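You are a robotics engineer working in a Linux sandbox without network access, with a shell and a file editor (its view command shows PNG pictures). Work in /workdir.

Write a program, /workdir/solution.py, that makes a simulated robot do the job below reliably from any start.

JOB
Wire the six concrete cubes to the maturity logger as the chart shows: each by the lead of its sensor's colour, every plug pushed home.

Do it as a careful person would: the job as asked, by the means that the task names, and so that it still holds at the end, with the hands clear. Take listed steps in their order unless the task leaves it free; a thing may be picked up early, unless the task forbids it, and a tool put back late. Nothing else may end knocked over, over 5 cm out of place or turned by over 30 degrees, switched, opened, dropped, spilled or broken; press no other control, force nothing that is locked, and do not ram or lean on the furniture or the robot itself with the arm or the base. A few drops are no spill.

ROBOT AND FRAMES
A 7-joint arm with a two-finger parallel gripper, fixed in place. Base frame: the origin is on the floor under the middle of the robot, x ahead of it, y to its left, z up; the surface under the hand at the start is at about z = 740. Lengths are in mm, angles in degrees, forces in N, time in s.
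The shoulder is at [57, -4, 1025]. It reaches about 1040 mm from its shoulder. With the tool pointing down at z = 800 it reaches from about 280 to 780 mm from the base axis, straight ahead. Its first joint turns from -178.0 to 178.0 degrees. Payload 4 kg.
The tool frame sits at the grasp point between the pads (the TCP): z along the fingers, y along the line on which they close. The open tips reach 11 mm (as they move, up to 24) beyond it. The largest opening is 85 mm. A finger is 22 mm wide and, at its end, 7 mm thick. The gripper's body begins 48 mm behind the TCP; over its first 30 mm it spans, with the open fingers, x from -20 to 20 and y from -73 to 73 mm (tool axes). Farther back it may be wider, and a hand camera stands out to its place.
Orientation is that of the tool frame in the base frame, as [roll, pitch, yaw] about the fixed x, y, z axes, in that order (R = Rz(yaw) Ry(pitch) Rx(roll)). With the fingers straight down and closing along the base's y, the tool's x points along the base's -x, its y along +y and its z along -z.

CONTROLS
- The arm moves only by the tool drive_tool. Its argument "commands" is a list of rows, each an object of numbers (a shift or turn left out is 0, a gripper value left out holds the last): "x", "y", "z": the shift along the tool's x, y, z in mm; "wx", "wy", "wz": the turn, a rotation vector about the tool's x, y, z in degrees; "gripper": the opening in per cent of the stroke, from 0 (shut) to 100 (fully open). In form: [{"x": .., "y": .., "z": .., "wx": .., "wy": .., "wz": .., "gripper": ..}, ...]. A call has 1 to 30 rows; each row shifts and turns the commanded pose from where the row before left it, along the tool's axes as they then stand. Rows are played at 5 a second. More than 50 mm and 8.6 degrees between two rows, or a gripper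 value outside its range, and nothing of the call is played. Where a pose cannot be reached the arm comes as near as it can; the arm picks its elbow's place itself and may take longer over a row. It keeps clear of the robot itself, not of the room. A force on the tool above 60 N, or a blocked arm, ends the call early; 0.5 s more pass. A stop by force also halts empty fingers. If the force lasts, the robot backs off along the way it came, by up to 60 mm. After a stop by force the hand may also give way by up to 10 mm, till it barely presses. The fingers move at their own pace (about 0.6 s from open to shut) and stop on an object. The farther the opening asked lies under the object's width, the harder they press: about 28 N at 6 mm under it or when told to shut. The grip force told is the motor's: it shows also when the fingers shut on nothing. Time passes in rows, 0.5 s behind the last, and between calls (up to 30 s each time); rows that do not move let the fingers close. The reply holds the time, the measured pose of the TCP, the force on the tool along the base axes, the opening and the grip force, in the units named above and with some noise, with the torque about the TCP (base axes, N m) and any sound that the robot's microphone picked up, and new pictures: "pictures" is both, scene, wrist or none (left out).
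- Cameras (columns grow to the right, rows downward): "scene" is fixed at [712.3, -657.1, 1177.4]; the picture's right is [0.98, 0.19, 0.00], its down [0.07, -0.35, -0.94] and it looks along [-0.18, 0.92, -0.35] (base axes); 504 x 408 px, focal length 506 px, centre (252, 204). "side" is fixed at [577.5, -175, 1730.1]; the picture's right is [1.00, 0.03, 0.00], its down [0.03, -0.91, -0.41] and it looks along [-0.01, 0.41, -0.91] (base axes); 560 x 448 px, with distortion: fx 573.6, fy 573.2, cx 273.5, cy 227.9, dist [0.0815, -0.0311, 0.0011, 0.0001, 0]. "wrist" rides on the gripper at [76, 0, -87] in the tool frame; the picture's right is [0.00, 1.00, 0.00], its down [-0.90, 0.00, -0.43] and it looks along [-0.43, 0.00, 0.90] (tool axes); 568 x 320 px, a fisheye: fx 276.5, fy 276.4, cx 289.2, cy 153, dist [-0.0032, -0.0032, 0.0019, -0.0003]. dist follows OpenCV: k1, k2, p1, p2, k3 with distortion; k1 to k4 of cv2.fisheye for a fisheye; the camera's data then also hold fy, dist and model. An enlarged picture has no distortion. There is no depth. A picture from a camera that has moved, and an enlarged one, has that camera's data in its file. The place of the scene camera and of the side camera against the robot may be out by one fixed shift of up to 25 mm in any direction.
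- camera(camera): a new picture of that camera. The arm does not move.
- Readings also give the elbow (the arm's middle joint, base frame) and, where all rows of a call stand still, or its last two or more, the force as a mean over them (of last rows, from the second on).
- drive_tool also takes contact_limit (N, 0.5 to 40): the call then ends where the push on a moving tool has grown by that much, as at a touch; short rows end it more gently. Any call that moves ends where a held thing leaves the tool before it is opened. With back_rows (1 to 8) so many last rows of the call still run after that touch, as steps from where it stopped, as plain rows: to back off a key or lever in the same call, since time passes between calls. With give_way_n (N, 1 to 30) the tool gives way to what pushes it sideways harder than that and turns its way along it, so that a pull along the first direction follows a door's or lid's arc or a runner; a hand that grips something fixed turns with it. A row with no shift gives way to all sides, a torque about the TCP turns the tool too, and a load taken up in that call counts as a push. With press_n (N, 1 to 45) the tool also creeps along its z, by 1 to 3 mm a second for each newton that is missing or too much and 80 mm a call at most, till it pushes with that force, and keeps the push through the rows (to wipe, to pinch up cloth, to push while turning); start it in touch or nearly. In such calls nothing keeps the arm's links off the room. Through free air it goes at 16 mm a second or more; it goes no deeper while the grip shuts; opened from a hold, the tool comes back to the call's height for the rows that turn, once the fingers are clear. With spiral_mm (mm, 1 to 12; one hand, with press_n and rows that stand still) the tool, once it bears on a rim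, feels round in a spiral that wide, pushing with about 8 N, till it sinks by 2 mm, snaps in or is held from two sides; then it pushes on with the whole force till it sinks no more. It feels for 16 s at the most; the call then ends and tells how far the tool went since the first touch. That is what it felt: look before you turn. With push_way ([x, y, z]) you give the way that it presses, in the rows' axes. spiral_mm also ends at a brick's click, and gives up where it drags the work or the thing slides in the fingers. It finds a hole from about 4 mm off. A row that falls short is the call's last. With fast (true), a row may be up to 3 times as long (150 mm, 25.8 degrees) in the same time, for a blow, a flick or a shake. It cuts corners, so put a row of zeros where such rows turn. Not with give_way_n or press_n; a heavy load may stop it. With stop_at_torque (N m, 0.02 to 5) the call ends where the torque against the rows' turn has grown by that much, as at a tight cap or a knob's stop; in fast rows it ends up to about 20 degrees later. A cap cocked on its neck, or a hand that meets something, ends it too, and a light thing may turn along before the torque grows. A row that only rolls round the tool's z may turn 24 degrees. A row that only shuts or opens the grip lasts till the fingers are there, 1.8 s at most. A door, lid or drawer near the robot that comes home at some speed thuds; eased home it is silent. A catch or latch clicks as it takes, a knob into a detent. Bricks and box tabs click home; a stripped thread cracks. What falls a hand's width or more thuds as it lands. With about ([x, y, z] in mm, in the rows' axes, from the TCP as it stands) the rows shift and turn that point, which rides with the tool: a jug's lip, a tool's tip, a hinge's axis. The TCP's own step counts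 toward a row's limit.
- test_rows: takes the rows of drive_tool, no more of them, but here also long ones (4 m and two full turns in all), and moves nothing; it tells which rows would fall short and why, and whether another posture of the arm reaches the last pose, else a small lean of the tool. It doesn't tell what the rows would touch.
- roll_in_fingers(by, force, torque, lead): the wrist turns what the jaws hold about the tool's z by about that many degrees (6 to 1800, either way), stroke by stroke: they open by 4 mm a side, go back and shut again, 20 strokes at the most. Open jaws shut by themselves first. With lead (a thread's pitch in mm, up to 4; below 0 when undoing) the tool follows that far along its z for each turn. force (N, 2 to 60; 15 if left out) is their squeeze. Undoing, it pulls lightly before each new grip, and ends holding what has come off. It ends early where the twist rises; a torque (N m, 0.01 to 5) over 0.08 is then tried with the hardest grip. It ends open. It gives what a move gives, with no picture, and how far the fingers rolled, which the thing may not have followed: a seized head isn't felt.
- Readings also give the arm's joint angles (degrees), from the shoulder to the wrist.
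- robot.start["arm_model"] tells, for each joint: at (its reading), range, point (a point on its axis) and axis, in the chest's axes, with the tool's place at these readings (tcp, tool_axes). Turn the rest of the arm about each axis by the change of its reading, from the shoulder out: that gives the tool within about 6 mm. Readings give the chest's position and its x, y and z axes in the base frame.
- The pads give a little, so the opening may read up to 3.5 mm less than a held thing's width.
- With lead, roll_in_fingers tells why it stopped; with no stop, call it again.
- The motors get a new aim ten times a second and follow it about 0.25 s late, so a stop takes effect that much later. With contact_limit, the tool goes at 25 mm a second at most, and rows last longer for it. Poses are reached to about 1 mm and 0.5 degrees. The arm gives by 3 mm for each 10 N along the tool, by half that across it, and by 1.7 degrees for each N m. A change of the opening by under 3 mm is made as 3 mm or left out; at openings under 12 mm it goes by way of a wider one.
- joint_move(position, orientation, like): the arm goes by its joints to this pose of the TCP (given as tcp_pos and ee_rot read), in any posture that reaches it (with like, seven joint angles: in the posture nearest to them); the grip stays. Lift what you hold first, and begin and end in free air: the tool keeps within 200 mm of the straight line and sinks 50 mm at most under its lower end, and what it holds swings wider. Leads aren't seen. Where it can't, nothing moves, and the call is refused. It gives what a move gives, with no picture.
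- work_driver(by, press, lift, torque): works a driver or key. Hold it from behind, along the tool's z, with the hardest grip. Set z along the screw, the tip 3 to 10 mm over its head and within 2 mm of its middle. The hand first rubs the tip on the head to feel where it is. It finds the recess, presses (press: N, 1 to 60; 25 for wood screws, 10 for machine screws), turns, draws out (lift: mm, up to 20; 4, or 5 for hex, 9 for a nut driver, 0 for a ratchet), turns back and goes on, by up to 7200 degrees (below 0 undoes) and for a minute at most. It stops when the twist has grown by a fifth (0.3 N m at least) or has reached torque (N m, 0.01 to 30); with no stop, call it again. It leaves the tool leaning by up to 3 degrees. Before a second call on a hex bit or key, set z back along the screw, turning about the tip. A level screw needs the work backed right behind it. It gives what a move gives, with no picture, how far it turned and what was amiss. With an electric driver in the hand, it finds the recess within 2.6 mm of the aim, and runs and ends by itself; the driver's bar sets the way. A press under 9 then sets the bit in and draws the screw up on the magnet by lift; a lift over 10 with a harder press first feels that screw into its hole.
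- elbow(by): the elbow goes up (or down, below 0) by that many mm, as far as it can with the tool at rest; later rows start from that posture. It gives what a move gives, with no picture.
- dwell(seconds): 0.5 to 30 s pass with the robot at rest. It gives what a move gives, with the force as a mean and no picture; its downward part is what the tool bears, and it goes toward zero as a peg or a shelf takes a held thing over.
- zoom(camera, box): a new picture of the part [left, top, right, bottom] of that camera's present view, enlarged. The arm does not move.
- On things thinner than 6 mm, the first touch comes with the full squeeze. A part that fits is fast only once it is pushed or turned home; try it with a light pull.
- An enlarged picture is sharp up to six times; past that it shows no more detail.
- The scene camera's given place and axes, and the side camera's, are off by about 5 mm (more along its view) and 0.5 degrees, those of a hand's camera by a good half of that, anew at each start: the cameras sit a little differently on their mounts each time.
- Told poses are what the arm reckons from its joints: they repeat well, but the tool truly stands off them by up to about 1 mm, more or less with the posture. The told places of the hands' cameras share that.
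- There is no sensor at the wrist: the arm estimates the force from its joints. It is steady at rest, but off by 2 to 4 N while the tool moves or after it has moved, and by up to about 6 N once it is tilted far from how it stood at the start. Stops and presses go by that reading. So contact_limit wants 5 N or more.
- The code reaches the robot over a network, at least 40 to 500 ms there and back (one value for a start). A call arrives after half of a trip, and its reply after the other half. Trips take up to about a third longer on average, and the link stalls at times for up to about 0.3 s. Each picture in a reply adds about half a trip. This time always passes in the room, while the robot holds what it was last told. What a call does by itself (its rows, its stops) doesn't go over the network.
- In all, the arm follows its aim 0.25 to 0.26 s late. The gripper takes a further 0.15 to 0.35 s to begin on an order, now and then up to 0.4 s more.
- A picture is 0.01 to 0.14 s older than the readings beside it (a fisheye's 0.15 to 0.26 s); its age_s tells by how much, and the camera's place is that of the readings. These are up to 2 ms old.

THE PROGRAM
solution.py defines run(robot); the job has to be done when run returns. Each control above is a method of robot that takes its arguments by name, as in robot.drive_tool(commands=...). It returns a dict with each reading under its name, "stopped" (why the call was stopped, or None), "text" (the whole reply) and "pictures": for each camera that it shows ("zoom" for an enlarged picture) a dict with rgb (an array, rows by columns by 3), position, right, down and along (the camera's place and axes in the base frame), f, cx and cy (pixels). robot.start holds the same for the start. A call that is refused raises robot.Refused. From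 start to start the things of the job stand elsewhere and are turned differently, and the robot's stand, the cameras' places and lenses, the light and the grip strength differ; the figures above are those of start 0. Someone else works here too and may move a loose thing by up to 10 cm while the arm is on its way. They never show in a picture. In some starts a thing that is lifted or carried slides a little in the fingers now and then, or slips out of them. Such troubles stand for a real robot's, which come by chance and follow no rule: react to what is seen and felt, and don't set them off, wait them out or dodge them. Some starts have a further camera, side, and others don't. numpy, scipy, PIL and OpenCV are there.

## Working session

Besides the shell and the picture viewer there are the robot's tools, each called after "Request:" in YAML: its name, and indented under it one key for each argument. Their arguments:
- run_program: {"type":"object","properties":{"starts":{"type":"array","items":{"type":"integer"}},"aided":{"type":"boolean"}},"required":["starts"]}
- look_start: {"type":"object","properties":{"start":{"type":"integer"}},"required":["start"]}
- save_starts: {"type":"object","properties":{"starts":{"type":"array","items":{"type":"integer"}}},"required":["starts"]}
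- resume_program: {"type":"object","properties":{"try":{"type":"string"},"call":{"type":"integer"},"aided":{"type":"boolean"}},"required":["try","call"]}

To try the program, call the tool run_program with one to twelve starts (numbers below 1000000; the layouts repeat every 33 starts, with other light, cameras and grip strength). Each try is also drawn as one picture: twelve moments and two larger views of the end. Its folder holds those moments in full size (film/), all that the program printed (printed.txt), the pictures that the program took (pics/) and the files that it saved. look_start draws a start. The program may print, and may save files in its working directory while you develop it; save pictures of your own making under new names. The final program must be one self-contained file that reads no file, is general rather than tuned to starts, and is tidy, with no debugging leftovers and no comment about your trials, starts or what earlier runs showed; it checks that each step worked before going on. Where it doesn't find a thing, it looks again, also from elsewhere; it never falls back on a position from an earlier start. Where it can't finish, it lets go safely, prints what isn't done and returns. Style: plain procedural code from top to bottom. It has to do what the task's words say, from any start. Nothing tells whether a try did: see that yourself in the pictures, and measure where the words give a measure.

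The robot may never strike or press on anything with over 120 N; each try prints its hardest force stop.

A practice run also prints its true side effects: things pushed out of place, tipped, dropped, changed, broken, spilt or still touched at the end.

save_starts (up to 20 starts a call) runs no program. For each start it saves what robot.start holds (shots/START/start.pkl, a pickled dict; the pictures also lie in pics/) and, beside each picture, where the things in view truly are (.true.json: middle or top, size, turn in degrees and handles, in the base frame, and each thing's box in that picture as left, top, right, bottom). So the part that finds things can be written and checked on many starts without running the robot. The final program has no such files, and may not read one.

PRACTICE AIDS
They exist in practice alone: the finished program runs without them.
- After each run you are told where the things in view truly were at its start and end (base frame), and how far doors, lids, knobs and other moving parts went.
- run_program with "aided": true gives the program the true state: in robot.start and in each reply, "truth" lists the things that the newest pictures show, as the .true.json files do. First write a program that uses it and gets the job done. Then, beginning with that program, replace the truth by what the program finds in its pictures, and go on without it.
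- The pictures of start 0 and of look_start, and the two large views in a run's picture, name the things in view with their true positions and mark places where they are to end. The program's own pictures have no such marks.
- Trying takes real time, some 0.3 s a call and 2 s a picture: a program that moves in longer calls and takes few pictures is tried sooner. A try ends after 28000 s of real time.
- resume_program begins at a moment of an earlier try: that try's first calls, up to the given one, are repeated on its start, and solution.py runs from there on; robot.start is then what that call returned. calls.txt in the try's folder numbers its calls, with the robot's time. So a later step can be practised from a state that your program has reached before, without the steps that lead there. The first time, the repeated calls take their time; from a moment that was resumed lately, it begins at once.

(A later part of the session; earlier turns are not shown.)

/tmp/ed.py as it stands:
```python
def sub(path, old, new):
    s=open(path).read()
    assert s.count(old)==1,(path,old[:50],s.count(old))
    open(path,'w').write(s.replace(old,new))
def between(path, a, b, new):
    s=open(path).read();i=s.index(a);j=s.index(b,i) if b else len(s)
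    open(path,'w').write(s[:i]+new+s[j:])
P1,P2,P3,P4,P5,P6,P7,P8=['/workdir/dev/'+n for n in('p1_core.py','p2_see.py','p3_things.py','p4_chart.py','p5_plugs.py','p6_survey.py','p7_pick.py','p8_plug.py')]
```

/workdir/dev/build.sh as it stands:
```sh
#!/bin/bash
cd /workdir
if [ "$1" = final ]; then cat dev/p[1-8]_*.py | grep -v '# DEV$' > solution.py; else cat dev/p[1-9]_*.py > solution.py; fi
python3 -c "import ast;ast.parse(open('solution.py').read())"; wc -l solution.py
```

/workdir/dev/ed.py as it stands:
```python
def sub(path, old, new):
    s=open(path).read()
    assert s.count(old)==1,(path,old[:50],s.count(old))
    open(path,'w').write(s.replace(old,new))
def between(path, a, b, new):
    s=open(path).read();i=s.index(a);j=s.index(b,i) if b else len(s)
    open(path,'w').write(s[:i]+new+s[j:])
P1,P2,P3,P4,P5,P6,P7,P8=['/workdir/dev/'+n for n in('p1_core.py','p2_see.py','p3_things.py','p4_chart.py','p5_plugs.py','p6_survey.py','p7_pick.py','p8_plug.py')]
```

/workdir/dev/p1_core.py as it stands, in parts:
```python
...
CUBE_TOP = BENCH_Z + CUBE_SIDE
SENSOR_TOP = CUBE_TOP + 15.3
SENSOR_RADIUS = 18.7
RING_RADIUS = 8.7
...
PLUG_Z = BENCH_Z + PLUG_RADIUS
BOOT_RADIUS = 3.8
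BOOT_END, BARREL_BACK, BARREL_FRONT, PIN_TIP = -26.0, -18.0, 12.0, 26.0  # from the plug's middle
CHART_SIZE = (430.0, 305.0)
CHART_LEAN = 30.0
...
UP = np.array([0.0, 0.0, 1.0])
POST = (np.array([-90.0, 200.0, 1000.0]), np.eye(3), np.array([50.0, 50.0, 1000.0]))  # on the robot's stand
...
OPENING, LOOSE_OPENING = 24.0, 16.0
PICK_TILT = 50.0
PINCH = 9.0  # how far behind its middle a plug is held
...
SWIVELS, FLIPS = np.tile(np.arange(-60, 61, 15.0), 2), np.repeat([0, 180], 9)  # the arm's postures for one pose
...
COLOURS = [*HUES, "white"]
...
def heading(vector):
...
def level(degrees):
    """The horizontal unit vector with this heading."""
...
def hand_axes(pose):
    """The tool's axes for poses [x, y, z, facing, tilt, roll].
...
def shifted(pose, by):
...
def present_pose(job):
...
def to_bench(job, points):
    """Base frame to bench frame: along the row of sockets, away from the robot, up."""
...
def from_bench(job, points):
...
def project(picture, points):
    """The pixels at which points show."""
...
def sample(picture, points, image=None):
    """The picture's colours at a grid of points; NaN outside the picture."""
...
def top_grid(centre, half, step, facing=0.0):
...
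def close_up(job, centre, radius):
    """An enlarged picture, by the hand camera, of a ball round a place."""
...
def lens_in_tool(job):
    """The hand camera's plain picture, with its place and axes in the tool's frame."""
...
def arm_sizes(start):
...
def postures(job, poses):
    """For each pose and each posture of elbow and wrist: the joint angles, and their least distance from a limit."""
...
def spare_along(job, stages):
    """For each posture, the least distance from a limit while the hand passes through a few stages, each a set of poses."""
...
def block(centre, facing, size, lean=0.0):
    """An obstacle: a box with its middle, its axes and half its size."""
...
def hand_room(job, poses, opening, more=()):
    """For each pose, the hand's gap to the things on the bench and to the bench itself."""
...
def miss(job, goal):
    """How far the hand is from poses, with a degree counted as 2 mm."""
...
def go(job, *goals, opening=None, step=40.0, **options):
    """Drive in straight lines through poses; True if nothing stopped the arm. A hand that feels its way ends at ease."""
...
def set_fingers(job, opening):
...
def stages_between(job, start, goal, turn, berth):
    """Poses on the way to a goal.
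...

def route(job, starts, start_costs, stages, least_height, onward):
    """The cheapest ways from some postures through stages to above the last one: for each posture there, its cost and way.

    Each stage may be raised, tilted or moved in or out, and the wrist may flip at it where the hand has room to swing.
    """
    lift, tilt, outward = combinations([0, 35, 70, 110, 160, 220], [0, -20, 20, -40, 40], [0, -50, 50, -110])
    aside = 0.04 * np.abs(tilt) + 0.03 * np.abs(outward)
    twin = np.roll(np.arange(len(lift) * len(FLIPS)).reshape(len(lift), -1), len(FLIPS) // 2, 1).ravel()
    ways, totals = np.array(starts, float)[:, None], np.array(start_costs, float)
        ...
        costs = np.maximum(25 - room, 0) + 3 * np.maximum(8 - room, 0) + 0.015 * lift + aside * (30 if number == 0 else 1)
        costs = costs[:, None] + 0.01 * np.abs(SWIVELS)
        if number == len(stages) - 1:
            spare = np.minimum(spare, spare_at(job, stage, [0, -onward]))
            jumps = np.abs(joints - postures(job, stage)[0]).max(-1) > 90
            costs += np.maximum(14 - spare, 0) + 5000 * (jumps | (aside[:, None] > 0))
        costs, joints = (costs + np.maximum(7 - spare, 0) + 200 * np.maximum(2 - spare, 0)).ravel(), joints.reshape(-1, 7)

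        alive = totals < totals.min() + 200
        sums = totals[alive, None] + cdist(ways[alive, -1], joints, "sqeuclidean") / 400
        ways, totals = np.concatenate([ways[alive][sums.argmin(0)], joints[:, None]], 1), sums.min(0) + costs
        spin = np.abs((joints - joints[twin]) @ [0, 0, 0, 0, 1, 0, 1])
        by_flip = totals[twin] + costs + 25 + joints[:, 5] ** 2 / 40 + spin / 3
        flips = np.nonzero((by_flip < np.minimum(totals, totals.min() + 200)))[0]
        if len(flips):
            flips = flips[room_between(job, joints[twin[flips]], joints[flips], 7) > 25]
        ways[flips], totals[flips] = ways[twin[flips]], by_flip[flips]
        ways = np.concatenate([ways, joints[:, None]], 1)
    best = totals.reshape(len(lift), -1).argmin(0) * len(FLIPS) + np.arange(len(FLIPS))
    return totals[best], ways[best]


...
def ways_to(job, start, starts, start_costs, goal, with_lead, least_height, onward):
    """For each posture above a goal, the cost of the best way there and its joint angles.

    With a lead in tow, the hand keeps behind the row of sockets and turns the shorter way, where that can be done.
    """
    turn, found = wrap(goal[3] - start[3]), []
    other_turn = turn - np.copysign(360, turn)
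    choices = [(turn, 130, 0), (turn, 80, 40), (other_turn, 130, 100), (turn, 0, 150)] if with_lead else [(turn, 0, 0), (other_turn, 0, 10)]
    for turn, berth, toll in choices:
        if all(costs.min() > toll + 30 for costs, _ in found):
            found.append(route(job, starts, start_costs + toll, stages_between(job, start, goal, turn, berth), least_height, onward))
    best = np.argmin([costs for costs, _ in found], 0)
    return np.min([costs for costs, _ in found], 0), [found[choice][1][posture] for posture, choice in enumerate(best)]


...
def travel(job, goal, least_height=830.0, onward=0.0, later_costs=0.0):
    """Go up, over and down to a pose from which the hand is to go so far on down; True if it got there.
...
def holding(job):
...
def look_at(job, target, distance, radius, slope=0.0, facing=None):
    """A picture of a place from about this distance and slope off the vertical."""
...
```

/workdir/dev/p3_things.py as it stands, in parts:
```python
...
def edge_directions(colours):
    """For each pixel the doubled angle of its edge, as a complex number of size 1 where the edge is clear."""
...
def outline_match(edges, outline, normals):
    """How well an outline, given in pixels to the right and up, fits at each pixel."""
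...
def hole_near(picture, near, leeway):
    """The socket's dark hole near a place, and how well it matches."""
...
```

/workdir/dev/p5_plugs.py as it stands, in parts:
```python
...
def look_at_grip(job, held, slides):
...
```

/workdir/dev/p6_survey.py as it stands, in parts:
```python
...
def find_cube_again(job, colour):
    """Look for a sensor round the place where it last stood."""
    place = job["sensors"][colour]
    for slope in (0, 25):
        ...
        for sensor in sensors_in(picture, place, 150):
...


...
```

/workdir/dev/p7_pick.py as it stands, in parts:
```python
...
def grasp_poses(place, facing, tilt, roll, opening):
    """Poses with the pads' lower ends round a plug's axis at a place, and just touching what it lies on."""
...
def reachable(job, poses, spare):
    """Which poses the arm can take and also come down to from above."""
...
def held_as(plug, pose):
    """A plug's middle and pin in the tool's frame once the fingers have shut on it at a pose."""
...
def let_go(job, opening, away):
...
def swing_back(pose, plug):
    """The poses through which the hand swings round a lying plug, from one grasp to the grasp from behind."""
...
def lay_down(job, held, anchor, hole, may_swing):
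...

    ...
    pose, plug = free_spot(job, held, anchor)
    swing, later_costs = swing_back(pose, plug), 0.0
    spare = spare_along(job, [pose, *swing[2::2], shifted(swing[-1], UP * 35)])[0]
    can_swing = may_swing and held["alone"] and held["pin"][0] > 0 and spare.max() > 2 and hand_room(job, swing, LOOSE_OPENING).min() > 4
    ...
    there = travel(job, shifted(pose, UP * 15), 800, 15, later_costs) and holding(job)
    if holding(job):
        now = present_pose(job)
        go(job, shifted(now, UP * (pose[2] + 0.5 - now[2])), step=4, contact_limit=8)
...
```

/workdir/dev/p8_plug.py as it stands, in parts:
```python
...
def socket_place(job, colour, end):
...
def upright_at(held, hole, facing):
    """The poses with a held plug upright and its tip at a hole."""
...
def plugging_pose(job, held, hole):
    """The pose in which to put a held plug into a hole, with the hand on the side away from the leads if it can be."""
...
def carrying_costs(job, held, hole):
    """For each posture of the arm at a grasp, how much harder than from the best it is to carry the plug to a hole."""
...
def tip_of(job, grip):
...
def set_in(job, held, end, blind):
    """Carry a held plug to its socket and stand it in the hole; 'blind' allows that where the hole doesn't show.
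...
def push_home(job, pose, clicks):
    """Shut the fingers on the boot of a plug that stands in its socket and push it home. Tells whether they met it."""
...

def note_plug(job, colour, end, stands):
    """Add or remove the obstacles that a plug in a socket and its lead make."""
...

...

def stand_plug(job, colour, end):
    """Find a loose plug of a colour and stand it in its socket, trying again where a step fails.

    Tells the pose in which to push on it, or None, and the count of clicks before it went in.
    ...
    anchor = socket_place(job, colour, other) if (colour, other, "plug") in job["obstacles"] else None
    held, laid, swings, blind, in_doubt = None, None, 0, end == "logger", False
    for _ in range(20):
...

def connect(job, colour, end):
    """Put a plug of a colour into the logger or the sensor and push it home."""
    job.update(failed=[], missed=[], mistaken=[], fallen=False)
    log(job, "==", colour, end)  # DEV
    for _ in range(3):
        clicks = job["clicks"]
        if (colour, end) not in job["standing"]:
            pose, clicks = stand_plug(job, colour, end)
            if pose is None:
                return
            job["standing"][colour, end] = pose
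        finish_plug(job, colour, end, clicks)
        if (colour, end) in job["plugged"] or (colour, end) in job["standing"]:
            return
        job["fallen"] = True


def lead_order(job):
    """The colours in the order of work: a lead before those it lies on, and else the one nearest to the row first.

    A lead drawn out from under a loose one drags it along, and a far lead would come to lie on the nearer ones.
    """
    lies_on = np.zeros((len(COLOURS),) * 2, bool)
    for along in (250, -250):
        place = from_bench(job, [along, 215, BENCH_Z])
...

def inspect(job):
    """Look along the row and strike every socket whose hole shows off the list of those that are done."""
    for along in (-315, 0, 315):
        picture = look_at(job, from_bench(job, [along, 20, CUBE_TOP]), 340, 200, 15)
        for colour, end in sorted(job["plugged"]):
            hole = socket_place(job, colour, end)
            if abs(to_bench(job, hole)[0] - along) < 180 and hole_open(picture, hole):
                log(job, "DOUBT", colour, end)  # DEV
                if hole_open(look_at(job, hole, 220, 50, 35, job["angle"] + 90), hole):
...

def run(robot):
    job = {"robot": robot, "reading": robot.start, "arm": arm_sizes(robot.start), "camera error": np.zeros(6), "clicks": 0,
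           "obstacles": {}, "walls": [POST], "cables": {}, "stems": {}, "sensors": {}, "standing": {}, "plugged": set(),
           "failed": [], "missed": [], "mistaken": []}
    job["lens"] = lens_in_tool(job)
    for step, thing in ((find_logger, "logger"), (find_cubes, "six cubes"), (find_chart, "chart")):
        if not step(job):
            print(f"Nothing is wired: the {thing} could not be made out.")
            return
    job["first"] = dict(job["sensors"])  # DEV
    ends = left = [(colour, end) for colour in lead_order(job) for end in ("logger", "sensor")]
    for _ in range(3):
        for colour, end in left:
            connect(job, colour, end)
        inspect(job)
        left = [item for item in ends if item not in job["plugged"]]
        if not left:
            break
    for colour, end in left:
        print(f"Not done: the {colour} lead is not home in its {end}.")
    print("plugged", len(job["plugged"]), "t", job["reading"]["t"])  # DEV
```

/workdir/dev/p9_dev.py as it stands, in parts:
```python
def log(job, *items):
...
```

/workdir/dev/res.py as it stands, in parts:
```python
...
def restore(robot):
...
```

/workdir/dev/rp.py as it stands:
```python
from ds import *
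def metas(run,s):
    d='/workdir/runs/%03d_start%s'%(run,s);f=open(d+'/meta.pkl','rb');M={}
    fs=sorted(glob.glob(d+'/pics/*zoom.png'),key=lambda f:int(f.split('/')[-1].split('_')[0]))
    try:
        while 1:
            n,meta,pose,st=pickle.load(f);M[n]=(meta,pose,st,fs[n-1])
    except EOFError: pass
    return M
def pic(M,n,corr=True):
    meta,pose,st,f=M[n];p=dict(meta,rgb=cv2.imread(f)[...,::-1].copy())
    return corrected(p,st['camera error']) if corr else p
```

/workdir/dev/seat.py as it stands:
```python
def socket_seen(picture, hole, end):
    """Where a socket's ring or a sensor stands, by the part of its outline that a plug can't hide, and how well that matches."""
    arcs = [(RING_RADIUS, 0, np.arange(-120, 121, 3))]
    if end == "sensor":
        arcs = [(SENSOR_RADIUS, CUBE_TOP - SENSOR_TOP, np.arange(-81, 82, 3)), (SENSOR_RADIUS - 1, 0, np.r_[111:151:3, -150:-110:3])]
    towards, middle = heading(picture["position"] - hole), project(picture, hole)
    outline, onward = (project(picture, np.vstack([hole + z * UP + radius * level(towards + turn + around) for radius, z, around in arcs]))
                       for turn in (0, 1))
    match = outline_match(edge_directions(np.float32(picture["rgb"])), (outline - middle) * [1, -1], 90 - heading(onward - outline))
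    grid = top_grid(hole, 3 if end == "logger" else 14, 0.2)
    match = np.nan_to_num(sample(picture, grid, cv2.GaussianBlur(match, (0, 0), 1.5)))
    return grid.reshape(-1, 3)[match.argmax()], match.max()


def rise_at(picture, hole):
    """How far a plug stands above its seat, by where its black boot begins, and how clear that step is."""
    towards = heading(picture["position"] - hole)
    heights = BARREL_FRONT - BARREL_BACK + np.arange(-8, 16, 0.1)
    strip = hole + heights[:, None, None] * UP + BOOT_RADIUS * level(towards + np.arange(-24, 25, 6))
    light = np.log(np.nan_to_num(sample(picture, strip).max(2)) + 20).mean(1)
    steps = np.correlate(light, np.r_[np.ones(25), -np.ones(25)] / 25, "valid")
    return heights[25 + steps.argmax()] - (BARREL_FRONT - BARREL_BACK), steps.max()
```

```bash
cd /workdir; cat > dev/e31.py <<'EOF'
from ed import *
# flips with a lead in tow
sub(P1,'''def route(job, starts, start_costs, stages, least_height, onward):''','''def route(job, starts, start_costs, stages, least_height, onward, flip_toll):''')
sub(P1,'''by_flip = totals[twin] + costs + 25 + joints[:, 5] ** 2 / 40 + spin / 3
        flips = np.nonzero((by_flip < np.minimum(totals, totals.min() + 200)))[0]''','''by_flip = totals[twin] + costs + flip_toll + joints[:, 5] ** 2 / 40 + spin / 3
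        flips = np.nonzero(by_flip < np.minimum(totals, totals.min() + 175 + flip_toll))[0]''')
sub(P1,"alive = totals < totals.min() + 200","alive = totals < totals.min() + 175 + flip_toll")
sub(P1,'''            found.append(route(job, starts, start_costs + toll, stages_between(job, start, goal, turn, berth), least_height, onward))
''','''            stages = stages_between(job, start, goal, turn, berth)
            found.append(route(job, starts, start_costs + toll, stages, least_height, onward, 150 if with_lead else 25))
''')
sub(P1,"With a lead in tow, the hand keeps behind the row of sockets and turns the shorter way, where that can be done.","With a lead in tow, the hand keeps behind the row of sockets, turns the shorter way and doesn't flip, where that can be done.")
between(P7,"    swing, later_costs = swing_back(pose, plug), 0.0\n","    if holding(job):\n        now =",'''    swing, swing_costs = swing_back(pose, plug), np.full(len(FLIPS), np.inf)
    if may_swing and held["alone"] and held["pin"][0] > 0 and hand_room(job, swing, LOOSE_OPENING).min() > 4:
        spare = spare_along(job, [pose, *swing[2::2], shifted(swing[-1], UP * 35)])[0]
        swing_costs = carrying_costs(job, held_as(plug, swing[-1]), hole) / 2 + 400 * (spare < 2) + 3 * np.maximum(8 - spare, 0)
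    there = travel(job, shifted(pose, UP * 15), 800, 15, np.minimum(swing_costs, 120)) and holding(job)
    can_swing = swing_costs[cdist([job["reading"]["joint angles"]], postures(job, shifted(pose, UP * 15))[0][0]).argmin()] < 120
''')

# seeing how a plug sits in its socket
open(P5,'a').write('''

def socket_seen(picture, hole, end):
    """Where a socket's ring or a sensor stands, by the part of its outline that a plug can't hide, and how well that matches."""
    arcs = [(RING_RADIUS, 0, np.arange(-120, 121, 3))]
    if end == "sensor":
        arcs = [(SENSOR_RADIUS, CUBE_TOP - SENSOR_TOP, np.arange(-81, 82, 3)), (SENSOR_RADIUS - 1, 0, np.r_[111:151:3, -150:-110:3])]
    towards, middle = heading(picture["position"] - hole), project(picture, hole)
    outline, onward = (project(picture, np.vstack([hole + z * UP + radius * level(towards + turn + around) for radius, z, around in arcs]))
                       for turn in (0, 1))
    match = outline_match(edge_directions(np.float32(picture["rgb"])), (outline - middle) * [1, -1], 90 - heading(onward - outline))
    grid = top_grid(hole, 3 if end == "logger" else 14, 0.2)
    match = np.nan_to_num(sample(picture, grid, cv2.GaussianBlur(match, (0, 0), 1.5)))
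    return grid.reshape(-1, 3)[match.argmax()], match.max()


def rise_seen(picture, hole):
    """How far a plug stands above its seat, by where its black boot begins: infinite if there is none, None if it isn't clear."""
    if hole_near(picture, hole, 3)[1] > 0.8:
        return np.inf
    rises = np.arange(-7, 17, 0.1)
    strip = hole + (SEATED_BOOT + rises[:, None, None]) * UP + BOOT_RADIUS * level(heading(picture["position"] - hole) + np.arange(-24, 25, 6))
    light = np.log(np.nan_to_num(sample(picture, strip).max(2)) + 20).mean(1)
    steps = np.correlate(light, np.r_[np.ones(25), -np.ones(25)] / 25, "valid")
    rise = rises[25 + steps.argmax()]
    return rise if steps.max() > 0.55 and rise > -1.5 else None
''')
sub(P1,'''CHART_SIZE =''','''SEATED_BOOT = 29.0  # how far above its socket the boot of a plug that is home begins
SEAT_LEEWAY = 1.0
CHART_SIZE =''')
sub(P6,'''"""Look for a sensor round the place where it last stood."""''','''"""Look for a sensor round the place where it last stood."""''')

between(P8,"def note_plug(","def stand_plug(",'''def note_plug(job, colour, end, rise):
    """Note how far a plug stands above its seat, infinite for an empty socket, and the obstacles that it and its lead make."""
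    job["rises"][colour, end] = rise
    hole = socket_place(job, colour, end)
    for kind, size in (("obstacles", [11, 11, 38]), ("stems", [8, 8, 90]), ("cables", [70, 70, 80])):
        job[kind].pop((colour, end, "plug"), None)
        if rise < np.inf:
            job[kind][colour, end, "plug"] = block(hole + UP * size[2] / 2, job["angle"], size)


def check_seat(job, colour, end, from_here):
    """Measure from the side how a plug stands in its socket. A lead in the way can make it seem high, so that takes two views."""
    rises = []
    for turn in [None] * from_here + [-90, -125, -55]:
        hole = socket_place(job, colour, end)
        picture = look_at(job, hole + 18 * UP, 210, 40, -55, job["angle"] + turn) if turn else close_up(job, hole + 15 * UP, 50)
        hole, match = socket_seen(picture, hole, end)
        rise = rise_seen(picture, hole) if match > 0.35 else None
        log(job, " seat", colour, end, turn, "match", match, "rise", rise, "off", np.linalg.norm(hole - socket_place(job, colour, end)))  # DEV
        if rise is not None:
            rises.append(rise)
            if end == "sensor":
                job["sensors"][colour] = hole
            note_plug(job, colour, end, min(rises))
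            if rise < SEAT_LEEWAY or len(rises) == 2:
                return
        elif end == "sensor" and turn == -90 and match < 0.5:
            find_cube_again(job, colour)


def pull_out(job, colour, end):
    """Take a plug that stands too high by its barrel and draw it out of its socket. Tells how it is held, or None."""
    hole, rise = socket_place(job, colour, end), job["rises"][colour, end]
    lying = {"colour": colour, "place": from_bench(job, [0, 150, PLUG_Z]), "heading": job["angle"] - 90}
    held = held_as(lying, grasp_poses(lying["place"] - PINCH * level(lying["heading"]), lying["heading"], PICK_TILT, 0, OPENING))
    note_plug(job, colour, end, np.inf)
    pose = shifted(plugging_pose(job, held, hole), UP * (rise - (PIN_TIP - BARREL_FRONT) - 3))
    note_plug(job, colour, end, rise)
    away = -45 * hand_axes(pose)[:, 2]
    set_fingers(job, OPENING)
    if not travel(job, shifted(pose, away), onward=35):
        return None
    go(job, pose, step=6, contact_limit=10)
    width = set_fingers(job, 0)
    log(job, " pull", width, miss(job, pose))  # DEV
    close_up(job, hole + 20 * UP, 40)  # DEV
    for _ in range(12):  # DEV
        go(job, shifted(present_pose(job), UP * 2), step=1)  # DEV
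        log(job, "  lift", present_pose(job)[2] - pose[2], np.array(job["reading"]["wrist_force"]), job["reading"]["gripper_width"], job["reading"].get("heard"))  # DEV
        if job["reading"]["gripper_width"] < 10.5 or present_pose(job)[2] - pose[2] > 13: break  # DEV
    grip = look_at_grip(job, held, (-8, 18))
    log(job, " pulled", grip["slide"], grip["swing"], grip["score"], tip_of(job, grip) - hole)  # DEV
    if not holding(job) or grip["score"] < 0.5 or tip_of(job, grip)[2] < hole[2] - 6:
        let_go(job, 20, away)
        return None
    go(job, shifted(pose, UP * 42), step=5)
    note_plug(job, colour, end, np.inf)
    sweep(job, grip, hole)
    return dict(held, middle=held["middle"] + grip["slide"] * held["pin"], firm=False, alone=True)


def sweep(job, grip, hole):
    """Draw a held plug's pin over a socket and on to the back, which takes along a lead that lies across the socket."""
    pose, back = upright_at(grip, hole + 3 * UP, present_pose(job)[3]), level(job["angle"] + 90)
    ends = shifted(np.tile(pose, (4, 1)), np.outer([70, 55, 40, 25], back))
    end = ends[np.argmax(np.r_[(reachable(job, ends, 2) & (hand_room(job, ends, 12) > 3))[:3], True])]
    go(job, shifted(pose, 25 * UP - 14 * back), shifted(pose, -14 * back), step=5, contact_limit=8)
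    close_up(job, hole + 20 * UP, 60)  # DEV
    done = go(job, end, step=5, contact_limit=7)
    log(job, " swept", done, (present_pose(job) - pose)[:3] @ back, np.array(job["reading"]["wrist_force"]))  # DEV
    close_up(job, hole + 20 * UP, 80)  # DEV
    go(job, shifted(present_pose(job), 35 * UP), step=15)


''')
sub(P8,'''def stand_plug(job, colour, end):
    """Find a loose plug of a colour and stand it in its socket, trying again where a step fails.
''','''def stand_plug(job, colour, end, held):
    """Stand a plug of a colour in its socket, the held one or else a loose one, trying again where a step fails.
''')
sub(P8,'''held, laid, swings, blind, in_doubt = None, None, 0, end == "logger", False''','''laid, swings, blind, in_doubt = None, 0, end == "logger", False''')
between(P8,"def connect(","def lead_order(",'''def connect(job, colour, end):
    """Put a plug of a colour into the logger or the sensor and push it home; one that stays high is drawn out and put in anew."""
    job.update(failed=[], missed=[], mistaken=[], fallen=False)
    log(job, "==", colour, end)  # DEV
    for _ in range(3):
        held = None
        if job["rises"][colour, end] < np.inf:
            held = pull_out(job, colour, end)
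            if not held:
                check_seat(job, colour, end, True)
                return
        pose, clicks = stand_plug(job, colour, end, held)
        if pose is None:
            return
        met = push_home(job, pose, clicks)
        let_go(job, 20, -45 * hand_axes(pose)[:, 2])
        note_plug(job, colour, end, 0.0 if job["clicks"] > clicks else 6.0 if met else np.inf)
        check_seat(job, colour, end, True)
        if job["rises"][colour, end] < SEAT_LEEWAY:
            return
        job["fallen"] = job["rises"][colour, end] == np.inf


''')
between(P8,"def inspect(","def run(",'''def inspect(job):
    """Look along the row at every plug that has been put in, as its lead may have been pulled since."""
    for colour, end in sorted(job["rises"], key=lambda item: to_bench(job, socket_place(job, *item))[0]):
        if job["rises"][colour, end] < np.inf:
            check_seat(job, colour, end, False)


''')
between(P8,"def run(",None,'''def run(robot):
    job = {"robot": robot, "reading": robot.start, "arm": arm_sizes(robot.start), "camera error": np.zeros(6), "clicks": 0,
           "obstacles": {}, "walls": [POST], "cables": {}, "stems": {}, "sensors": {}, "failed": [], "missed": [], "mistaken": []}
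    job["lens"] = lens_in_tool(job)
    for step, thing in ((find_logger, "logger"), (find_cubes, "six cubes"), (find_chart, "chart")):
        if not step(job):
            print(f"Nothing is wired: the {thing} could not be made out.")
            return
    job["first"] = dict(job["sensors"])  # DEV
    left = list(product(lead_order(job), ("logger", "sensor")))
    job["rises"] = dict.fromkeys(left, np.inf)
    for _ in range(4):
        for colour, end in left:
            connect(job, colour, end)
        inspect(job)
        left = [item for item, rise in job["rises"].items() if rise >= SEAT_LEEWAY]
        if not left:
            break
    look_at(job, from_bench(job, [0, 20, CUBE_TOP]), 380, 250, -10)
    for colour, end in left:
        print(f"Not done: the {colour} lead is not home in its {end}.")
    log(job, "moved", {c[0]: round(np.linalg.norm(job["sensors"][c] - p)) for c, p in job["first"].items()})  # DEV
    print("plugged", 12 - len(left), "t", job["reading"]["t"])  # DEV
''')
EOF
cd dev; python3 e31.py; cd ..; bash dev/build.sh
cat > dev/x5.py <<'EOF'
def run(robot):
    job = restore(robot)
    job["rises"] = {(c, e): 0.0 if (c, e) in job["plugged"] else np.inf for c in COLOURS for e in ("logger", "sensor")}
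    clicks = job["clicks"]
    pose, shows = set_in(job, job["held"], "sensor", False)
    push_home(job, pose, clicks)
    let_go(job, 20, -45 * hand_axes(pose)[:, 2])
    note_plug(job, "green", "sensor", 0.0)
    check_seat(job, "green", "sensor", True)
    inspect(job)
    log(job, "RISES", job["rises"])
    for item, rise in list(job["rises"].items()):
        if SEAT_LEEWAY <= rise < np.inf:
            connect(job, *item)
    log(job, "RISES", job["rises"])
    connect(job, "green", "sensor")
    connect(job, "green", "logger")
    log(job, "RISES", job["rises"])
EOF
python3 dev/res.py 23 44 70 72 dev/x5.py
```

```text
1777 solution.py
1777 solution.py
```

Request:
resume_program:
  try: "023_start44"
  call: 564

```text
start 44: the program ran to its end; ended at 1800 s after 417 calls; force stops 0; side effects: none; picture: runs/026_start44/film.png
truly, at the start (base frame, mm): green probe lead middle [517.0, 374.0, 744.0]; green probe plug middle [646.0, 282.0, 746.0], turned -148.0 degrees; green probe plug middle [676.0, 301.0, 746.0], turned 32.0 degrees; red probe lead middle [887.0, 49.0, 743.0]; red probe plug middle [772.0, 173.0, 746.0], turned -140.0 degrees; red probe plug middle [793.0, 208.0, 746.0], turned -145.0 degrees; white probe lead middle [512.0, 355.0, 742.0]; white probe plug middle [582.0, 193.0, 746.0], turned -151.0 degrees; white probe plug middle [612.0, 210.0, 746.0], turned 29.0 degrees; blue probe lead middle [746.0, 4.0, 742.0]; blue probe plug middle [603.0, 112.0, 746.0], turned -146.0 degrees; blue probe plug middle [632.0, 131.0, 746.0], turned -146.0 degrees; yellow probe lead middle [543.0, 517.0, 742.0]; yellow probe plug middle [597.0, 349.0, 746.0], turned 24.0 degrees; yellow probe plug middle [630.0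, 363.0, 746.0], turned 24.0 degrees; purple probe lead middle [853.0, -2.0, 743.0]
truly, at the end (base frame, mm): green probe lead middle [347.0, 296.0, 832.0]; green probe plug middle [186.0, 419.0, 868.0], turned -54.0 degrees; green probe plug middle [500.0, 95.0, 804.0], turned -112.0 degrees; red probe lead middle [796.0, 35.0, 743.0]; red probe plug middle [749.0, 204.0, 746.0], turned -175.0 degrees; red probe plug middle [793.0, 208.0, 746.0], turned -145.0 degrees; white probe lead middle [498.0, 389.0, 742.0]; white probe plug middle [559.0, 220.0, 746.0], turned -159.0 degrees; white probe plug middle [572.0, 236.0, 746.0], turned 15.0 degrees; blue probe lead middle [607.0, 45.0, 809.0]; blue probe plug middle [453.0, 141.0, 804.0], turned 78.0 degrees; blue probe plug middle [612.0, -52.0, 868.0], turned 6.0 degrees; yellow probe lead middle [676.0, 111.0, 771.0]; yellow probe plug middle [614.0, 173.0, 746.0], turned 157.0 degrees; yellow probe plug middle [546.0, 48.0, 804.0], turned -164.0 degrees; purple probe lead middle [725.0, -18.0, 802.0]
```

```bash
cd /workdir; ls runs | tail -3; grep -v "  bear\|   way" runs/026_start44/log.txt | cut -c1-200 | head -230
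```

```text
024_start44
025_start44
026_start44
1087 #1  hole facing -115.00 0.95 [-0.1, -0.2] fit -0.20 2 1.10
1094 #2  poke [1.0, 0.0] depth 9.21 fit -0.40 0 0.76 tip [-0.7, -0.8, -8.6]
1099 #2  boot 6.00 [-0.0, 0.3, -0.3]
1108 #2  push 6.00 click 1
1114 #4  seat green sensor None match 0.78 rise 0.20 off 1.00
1128 #5  seat green sensor -90 match 0.85 rise 0.90 off 1.81
1141 #6  seat blue logger -90 match 0.85 rise 0.40 off 0.85
1154 #7  seat purple logger -90 match 0.87 rise inf off 0.45
1164 #8  seat purple logger -125 match 0.88 rise inf off 0.72
1175 #9  seat green logger -90 match 0.85 rise 0.20 off 0.45
1179 #10  seat yellow logger -90 match 0.86 rise 2.30 off 0.80
1185 #11  seat yellow logger -125 match 0.83 rise 2.20 off 0.57
1191 #12  seat blue sensor -90 match 0.14 rise None off 14.05
1203 #13  cube again 0.82 [-30.0, -54.0, 0.0]
1212 #14  seat blue sensor -125 match 0.81 rise 0.30 off 4.88
1225 #15  seat yellow sensor -90 match 0.90 rise inf off 0.85
1240 #16  seat yellow sensor -125 match 0.92 rise inf off 0.82
1252 #17  seat purple sensor -90 match 0.85 rise 0.20 off 0.63
1252 #17 RISES {('red', 'logger'): inf, ('red', 'sensor'): inf, ('yellow', 'logger'): (2.1999999999999673), ('yellow', 'sensor'): inf, ('green', 'logger'): (0.19999999999997442), ('green', 'sensor'): 
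1252 #17 == yellow logger
1270 #17  pull 12.40 1.85
1273 #18   lift -0.69 [1.4, -1.4, -2.7] 12.40 None
1274 #18   lift -0.29 [0.8, -1.8, -8.9] 12.10 None
1276 #18   lift 6.31 [4.4, -0.6, 2.4] 12.10 None
1278 #18   lift 6.51 [4.6, 0.6, -0.7] 12.10 None
1279 #18   lift 6.61 [4.8, -0.2, -3.9] 12.10 None
1281 #18   lift 11.81 [0.6, 0.3, -1.0] 12.10 pop
1282 #18   lift 12.71 [0.9, -0.4, -0.6] 12.10 None
1284 #18   lift 14.81 [0.9, 0.2, 0.2] 12.10 None
1285 #19  pulled -3.40 -4.00 1.20 [0.1, 1.4, 3.3]
1297 #20  swept True 68.52 [0.9, 0.6, 0.2]
1300 #21  spot [0.0, 150.0] turn 60.00 cost 12.27
1318 #21  laid True 6.28 11.60 swing True
1326 #21  take plugging touch 5.33 width 11.60 miss 6.74 up 1.20
1328 #21  spot [20.0, 110.0] turn 0.00 cost 3.54
1333 #21  laid True 1.08 11.60 swing True
1341 #21  take plugging touch 0.53 width 11.60 miss 2.10 up 1.20
1342 #22  grip 0.40 -7 0.98
1360 #23  hole facing -105.00 0.87 [-0.7, 0.4] fit 1.40 -3 1.04
1366 #24  poke [1.0, 0.0] depth 7.45 fit 1.80 -4 1.12 tip [0.2, -0.1, -8.0]
1372 #24  boot 6.80 [0.2, -0.3, -0.1]
1380 #24  push 6.80 click 1
1386 #26  seat yellow logger None match 0.78 rise 0.10 off 0.60
1386 #26 RISES {('red', 'logger'): inf, ('red', 'sensor'): inf, ('yellow', 'logger'): (0.09999999999997478), ('yellow', 'sensor'): inf, ('green', 'logger'): (0.19999999999997442), ('green', 'sensor'):
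1386 #26 == green sensor
1412 #26  pull 12.40 3.02
1415 #27   lift 1.31 [1.5, 3.9, -1.8] 12.40 None
1416 #27   lift 1.41 [1.6, 4.8, -5.7] 12.40 None
1417 #27   lift 1.51 [1.8, 5.7, -9.6] 12.40 None
1418 #27   lift 2.11 [2.3, 5.5, -11.6] 12.40 None
1420 #27   lift 4.11 [2.4, 5.5, -12.2] 12.40 None
1421 #27   lift 13.11 [1.3, 0.4, -1.2] 12.40 pop
1422 #28  pulled -0.40 -2.00 0.89 [0.5, -1.3, -2.8]
1434 #29  swept True 70.43 [-0.3, -1.1, 0.4]
1437 #30  spot [0.0, 150.0] turn 60.00 cost 12.03
1456 #30  laid True 5.43 12.40 swing True
1464 #30  take plugging touch 4.63 width 12.10 miss 4.97 up 1.20
1465 #30  spot [20.0, 110.0] turn 0.00 cost 3.53
1471 #30  laid True 0.58 11.60 swing True
1479 #30  take plugging touch 0.53 width 11.60 miss 1.94 up 1.20
1480 #31  grip -2.00 -5 0.79
1499 #32  hole facing -115.00 0.95 [-0.4, 0.8] fit 1.00 -5 0.71
1506 #33  poke [1.0, 0.0] depth 10.17 fit 0.20 5 0.92 tip [3.3, -0.9, -8.8]
1512 #33  boot 0.00 [-0.2, 0.7, -0.0]
1512 #33  push 0.00 click 0
1518 #34  boot 0.00 [0.0, -0.2, 0.1]
1518 #34  push 0.00 click 0
1524 #36  seat green sensor None match 0.79 rise None off 1.02
1530 #37  seat green sensor -90 match 0.85 rise inf off 1.40
1533 #38  seat green sensor -125 match 0.79 rise inf off 0.45
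1571 #42 green [((0.7), [-410.0, 126.0, 746.0], -144)] ('fetching', 69, [0.0, 10.0, 0.0], False)
1591 #43  near [((0.87), [6.4, -1.3], 168)]
1591 #43  grasp ('fetching', 67, False, True)
1606 #44  near [((0.93), [-1.8, 0.5], 3)]
1606 #44  grasp ('fetching', 56, False, True)
1616 #44  take fetching touch 3.04 width 11.60 miss 4.13 up 3.60
1617 #44  spot [-260.0, 150.0] turn -15.00 cost 14.84
1624 #44  laid True 1.18 11.20 swing True
1633 #44  take plugging touch 0.63 width 11.20 miss 3.40 up 1.20
1634 #45  grip -2.60 -4 0.66
1654 #46  hole facing -115.00 0.96 [-0.8, 0.1] fit -0.60 -1 1.12
1662 #47  poke [1.0, 0.0] depth 9.80 fit -0.80 -2 1.05 tip [0.2, 0.0, -9.4]
1667 #47  boot 6.00 [0.4, 0.3, 0.6]
1676 #47  push 6.00 click 1
1682 #49  seat green sensor None match 0.77 rise 0.30 off 0.20
1682 #49 == green logger
1707 #49  pull 12.10 0.97
1709 #50   lift -0.29 [0.9, -1.1, -5.0] 12.10 None
1711 #50   lift 1.11 [0.0, -1.9, -10.0] 12.10 None
1712 #50   lift 4.21 [1.4, 1.3, -7.9] 12.10 None
1713 #50   lift 7.11 [0.8, 0.3, -4.0] 12.10 None
1715 #50   lift 8.71 [3.6, 1.2, -5.2] 12.10 None
1716 #50   lift 11.91 [3.3, 1.4, -2.5] 12.10 pop
1717 #50   lift 13.41 [2.3, 1.8, -2.1] 12.10 None
1718 #51  pulled -3.00 -2.00 1.13 [0.2, -0.7, -0.4]
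1730 #52  swept True 68.79 [0.4, 0.4, 0.2]
1733 #53  spot [-120.0, 110.0] turn 45.00 cost 19.20
1749 #53  laid True 1.37 12.10 swing True
1757 #53  take plugging touch 0.33 width 11.60 miss 2.41 up 1.20
1758 #54  grip -4.60 -4 0.95
1774 #55  hole facing -90.00 0.86 [-1.0, 0.4] fit -3.80 0 1.19
1782 #56  poke [1.0, 0.0] depth 11.05 fit -3.40 2 1.22 tip [0.8, -0.1, -11.5]
1787 #56  boot 6.80 [0.2, -0.2, 0.0]
1794 #56  push 6.80 click 1
1800 #58  seat green logger None match 0.81 rise 0.50 off 0.60
1800 #58 RISES {('red', 'logger'): inf, ('red', 'sensor'): inf, ('yellow', 'logger'): (0.09999999999997478), ('yellow', 'sensor'): inf, ('green', 'logger'): (0.49999999999997335), ('green', 'sensor'):
```

```bash
cd /workdir; cat dev/multi.py; cd dev; python3 multi.py 26 6 0.55 44:4-5 44:10-11 44:18-21 44:27-36
```

```text
import sys,glob,cv2,numpy as np
from mont import mont
# multi.py RUN cols scale s:n-m ...
ims=[]
for a in sys.argv[4:]:
    s,r=a.split(':');run='/workdir/runs/%s_start%s'%(sys.argv[1].zfill(3),s)
    fs=sorted(glob.glob(run+'/pics/*zoom.png'),key=lambda f:int(f.split('/')[-1].split('_')[0]))
    for part in r.split(','):
        x,*y=part.split('-')
        for n in range(int(x),int(y[0] if y else x)+1):
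            i=cv2.imread(fs[n-1]);cv2.putText(i,'%s#%d'%(s,n),(5,i.shape[0]-15),0,1.5,(255,0,255),3);ims.append(i)
mont(ims,'/workdir/dev/a.png',int(sys.argv[2]),float(sys.argv[3]))
```

View /workdir/dev/a.png

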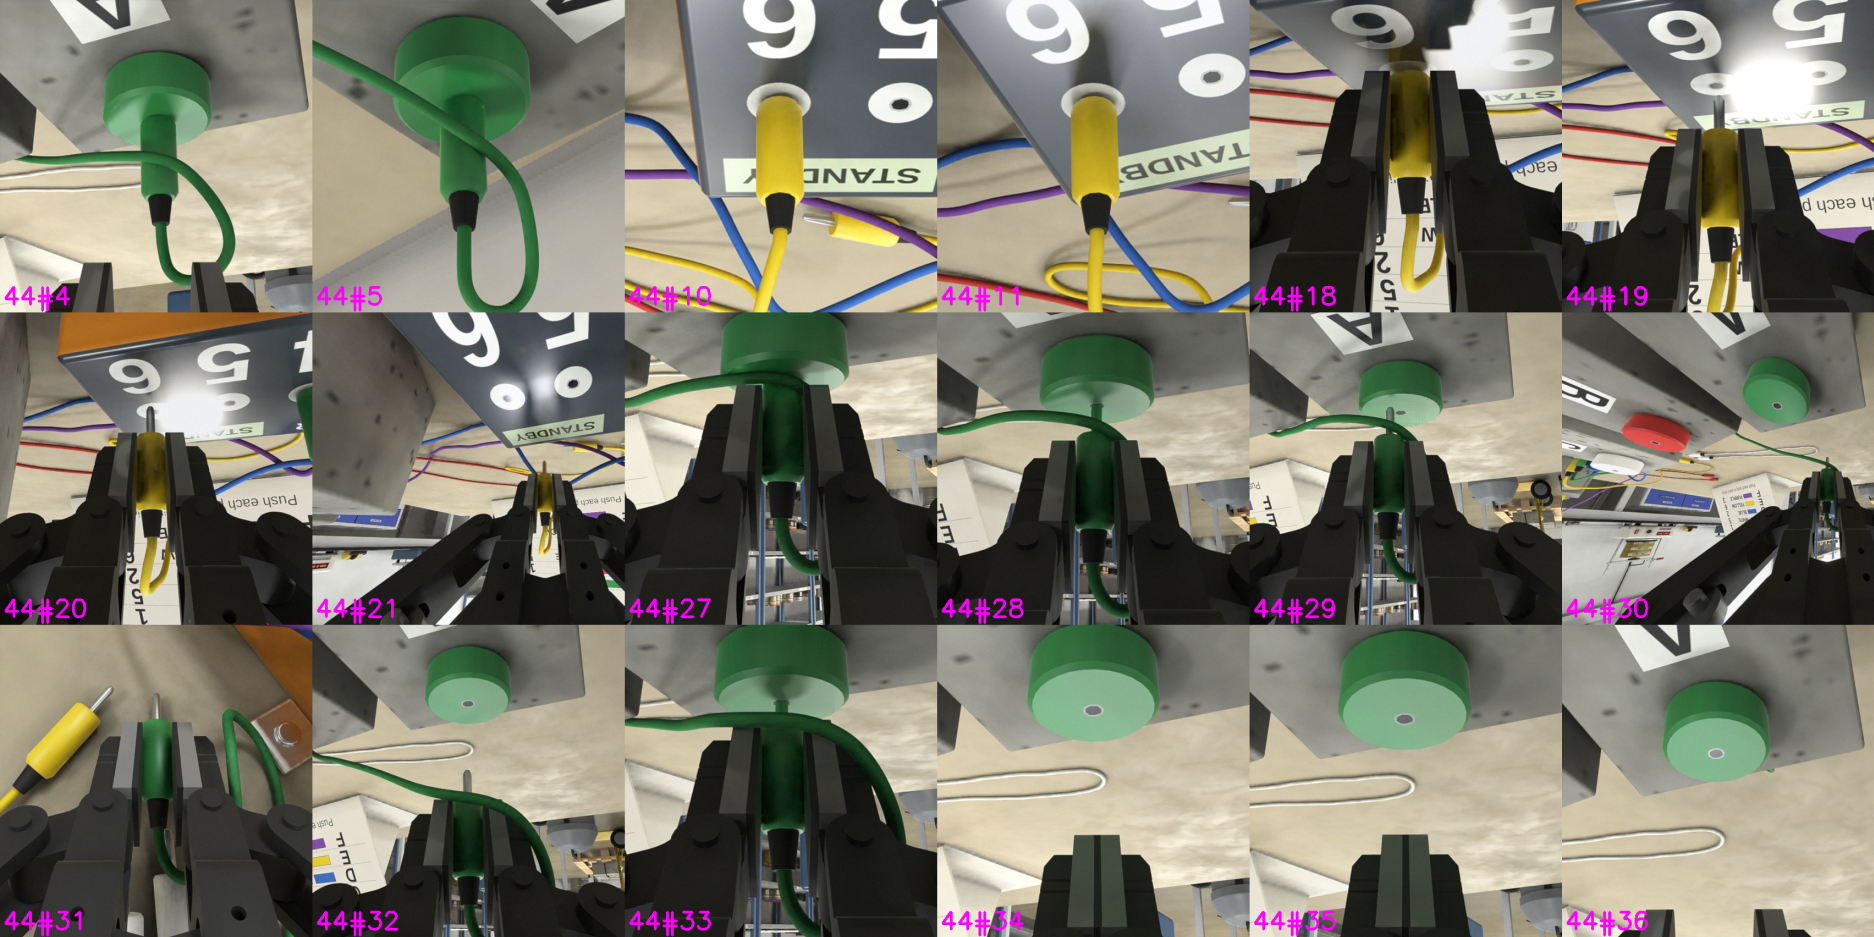

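```bash
cd /workdir; grep "  bear" runs/026_start44/log.txt | cut -c1-150 | head -24; cat > dev/t46.py <<'EOF'
import glob,re,numpy as np
for run in (23,22,20):
  for d in sorted(glob.glob('runs/%03d_start*'%run)):
    L=[l for l in open(d+'/log.txt')];o=[];prev=0
    for l in L:
        if ' boot ' in l: prev=0
        m=re.search(r'bear \((\d+),.*?\) \[.*?\] \[(.*?),.*?\] \[(.*?),.*?\] \S+ (\d)',l)
        if m:
            if m.group(4)=='1' and prev==0: o.append((int(m.group(1)),round(float(m.group(2)))))
            prev=int(m.group(4))
    print(d[5:],' '.join('%d/%d'%x for x in o))
EOF
python3 dev/t46.py; grep -h "take plugging" runs/023_start*/log.txt | head -2; python3 - <<'EOF'
import re,glob
for d in sorted(glob.glob('/workdir/runs/023_start*')):
    t=open(d+'/calls.txt').read()
    print(d[-8:], t[:0], len(t))
print(t[3000:4200])
EOF
```

```text
1102 #2   bear (18, 0, 0) [8.1, 0.0, 0.0] [12.7, -0.5, 1.8] [-0.8, 0.2, -0.1] 6.00 0 
1104 #2   bear (30, 0, 0) [7.8, 0.2, -0.8] [18.8, 0.4, 2.0] [-6.6, 1.1, 0.2] 6.50 1 
1106 #2   bear (26, 0, 0) [3.2, -0.2, -0.9] [24.4, 1.0, 1.0] [-6.7, 1.2, 0.3] 6.50 1 
1108 #2   bear (7, 0, 0) [-7.8, -0.3, -0.5] [10.4, -0.7, -0.6] [-6.6, 1.4, 0.7] 6.50 1 
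1375 #24   bear (18, 0, 0) [8.1, 0.0, 0.0] [14.6, 1.3, -0.1] [-2.5, 0.2, -0.0] 6.80 0 
1376 #24   bear (30, 0, 0) [6.9, -0.6, 0.0] [19.3, -0.1, -1.1] [-6.8, 0.8, -0.2] 6.80 1 
1378 #24   bear (26, 0, 0) [3.0, 0.0, 0.5] [25.2, 1.7, 0.1] [-6.9, 1.0, -0.6] 6.80 1 
1380 #24   bear (7, 0, 0) [-8.2, -0.5, -0.0] [8.6, -1.1, -0.4] [-7.0, 1.5, -0.5] 6.80 1 
1670 #47   bear (18, 0, 0) [8.1, 0.0, 0.0] [14.3, -1.5, 1.3] [-0.9, 0.9, -0.4] 6.00 0 
1672 #47   bear (30, 0, 0) [7.1, 0.7, -0.6] [21.2, 1.9, 1.4] [-5.6, 1.3, -0.7] 6.00 1 
1674 #47   bear (26, 0, 0) [2.2, -0.2, -0.6] [26.6, 2.4, 0.9] [-5.7, 1.3, -0.6] 6.00 1 
1676 #47   bear (7, 0, 0) [-8.8, -0.2, -0.4] [9.1, 0.5, -2.6] [-5.6, 1.4, -0.5] 6.00 1 
1790 #56   bear (18, 0, 0) [8.1, 0.0, 0.0] [14.9, 1.2, -0.8] [-2.7, -0.2, -0.1] 6.80 1 
1792 #56   bear (26, 0, 0) [5.0, -0.5, 0.4] [25.9, 2.0, -0.1] [-2.7, -0.1, -0.2] 6.80 1 
1794 #56   bear (7, 0, 0) [-8.5, -0.9, 0.0] [5.0, -1.8, 0.2] [-2.8, 0.4, -0.1] 6.80 1 
023_start28 18/14 30/18 30/25 36/24 30/20 30/20 36/27 30/20 30/21 30/18 30/18 18/12
023_start29 30/22 38/26 18/9 18/20 30/22 18/14 18/13 36/24 18/12 36/22 18/12 18/9
023_start30 18/10 30/21 30/20 30/18 30/18 30/20 30/21 36/19 30/18 30/19 30/19 36/21
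023_start31 18/10 30/17 18/9 30/22 30/23 36/20 30/20 30/18 18/10 30/16 30/22 30/18 18/8 30/24
023_start32 30/22 36/24 30/21 30/22 30/17 36/18 30/18 30/23 30/22 30/21 30/19 36/22
023_start34 18/11 30/18 18/10 30/22 30/20 36/20 30/23 30/16 30/16 36/24 30/17 36/23
023_start37 18/14 30/16 36/28 18/16 18/10 30/20 36/16 30/21 30/30 30/18 38/24
023_start38 30/15 30/19 30/30 18/10 30/21 18/10 26/24 30/21 36/14 30/17 36/22 30/22
023_start40 30/20 26/27 30/23 18/10 30/21 26/22 18/11 18/10 30/18 36/23 30/22 30/21
023_start44 30/20 30/19 30/19 30/13 30/24 36/25 18/13 40/38 30/21 30/26 18/16 30/24
023_start50 18/12 36/24 30/18 36/19 30/17 30/18 30/23 30/15 30/19 30/20 30/21 30/14
023_start58 26/23 30/18 30/21 36/19 36/26 18/10 18/10 30/20 30/20 30/17 36/24 36/24
022_start21 30/19 36/23 30/16 18/10
022_start23 18/11 30/19 36/28 18/10
020_start12 30/25 30/18 18/11 18/16 18/13 36/18 30/17 30/16 18/12 18/12 26/24 30/23
020_start14 18/11 18/10 18/10 30/20 30/22 30/22 18/12 36/24 30/22 18/12 30/15
020_start16 30/19 30/25 30/20 18/9 30/17 38/26 30/21 18/10 30/19 30/14 36/27 36/31
020_start17 30/24 30/19 30/21 30/20 36/26 30/18 18/10 30/20 36/24
020_start20 30/21 18/11 18/12 38/25 30/17 18/14 30/26 36/25 30/22 42/39 30/18 30/15
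020_start21 30/19 30/17 30/21 18/9 18/10 30/18 30/23 30/18 30/14 36/24 18/10
020_start22 18/12 18/17 18/13 30/18 18/10 30/20 18/10 18/10 36/26 30/20 18/15
020_start23 18/12 36/26 18/11 18/12 30/17 30/18 18/10 30/22 30/21 30/26 38/30
020_start24 30/20 30/21 30/23 30/24 18/15 30/20 26/24 30/18 30/15 30/22 18/11
020_start25 30/18 30/20 30/17 30/16 30/21 30/18 30/17 30/17 30/18 30/15 30/20
020_start26 30/20 30/19 30/20 40/40 30/25 18/13 30/20 18/13 36/22 30/26 46/36
020_start27 18/11 30/16 18/14 18/17 30/21 30/20 30/20 30/10 36/27 36/20 18/13 30/21
170 #15  take plugging touch 1.33 width 11.60 miss 3.49 up 1.20
299 #22  take plugging touch 1.43 width 11.60 miss 3.23 up 1.20
_start28  16397
_start29  14614
_start30  15066
_start31  29920
_start32  18275
_start34  21731
_start37  21111
_start38  26082
_start40  20134
_start44  18224
_start50  20320
_start58  16832

149 306.7 s joint_move
150 308.1 s joint_move
151 309.3 s dwell
152 309.4 s zoom
153 311.2 s drive_tool
154 313.6 s drive_tool
155 314.7 s dwell
156 314.9 s zoom
157 316.4 s drive_tool
158 319.9 s drive_tool
159 321.0 s dwell
160 321.2 s zoom
161 322.7 s drive_tool
162 324.1 s drive_tool
163 325.9 s drive_tool
164 327.1 s dwell
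165 328.9 s drive_tool
166 330.7 s drive_tool
167 332.6 s drive_tool
168 334.4 s drive_tool
169 335.5 s dwell
170 335.6 s zoom
171 337.8 s drive_tool
172 339.4 s drive_tool
173 343.6 s joint_move
174 348.9 s joint_move
175 352.3 s joint_move
176 358.4 s joint_move
177 360.6 s drive_tool
178 361.8 s dwell
179 361.9 s zoom
180 367.5 s drive_tool
181 373.3 s joint_move
182 374.6 s drive_tool
183 375.7 s dwell
184 375.9 s zoom
185 378.5 s drive_tool
186 379.8 s drive_tool
187 382.3 s drive_tool
188 383.1 s drive_tool
189 384.1 s drive_tool
190 385.8 s drive_tool
191 387.2 s drive_tool
192 390.7 s joint_move
193 392.2 s joint_move
194 396.7 s joint_move
195 400.4 s joint_move
196 402.8 s joint_move
197 404.7 s joint_move
198 409.2 s joint_move
199 411.4 s joint_move
200 414.2 s joint_move
201 416.0 s joint_move
202 417.2 s drive_tool
203 418.9 s drive_tool
204 4
```

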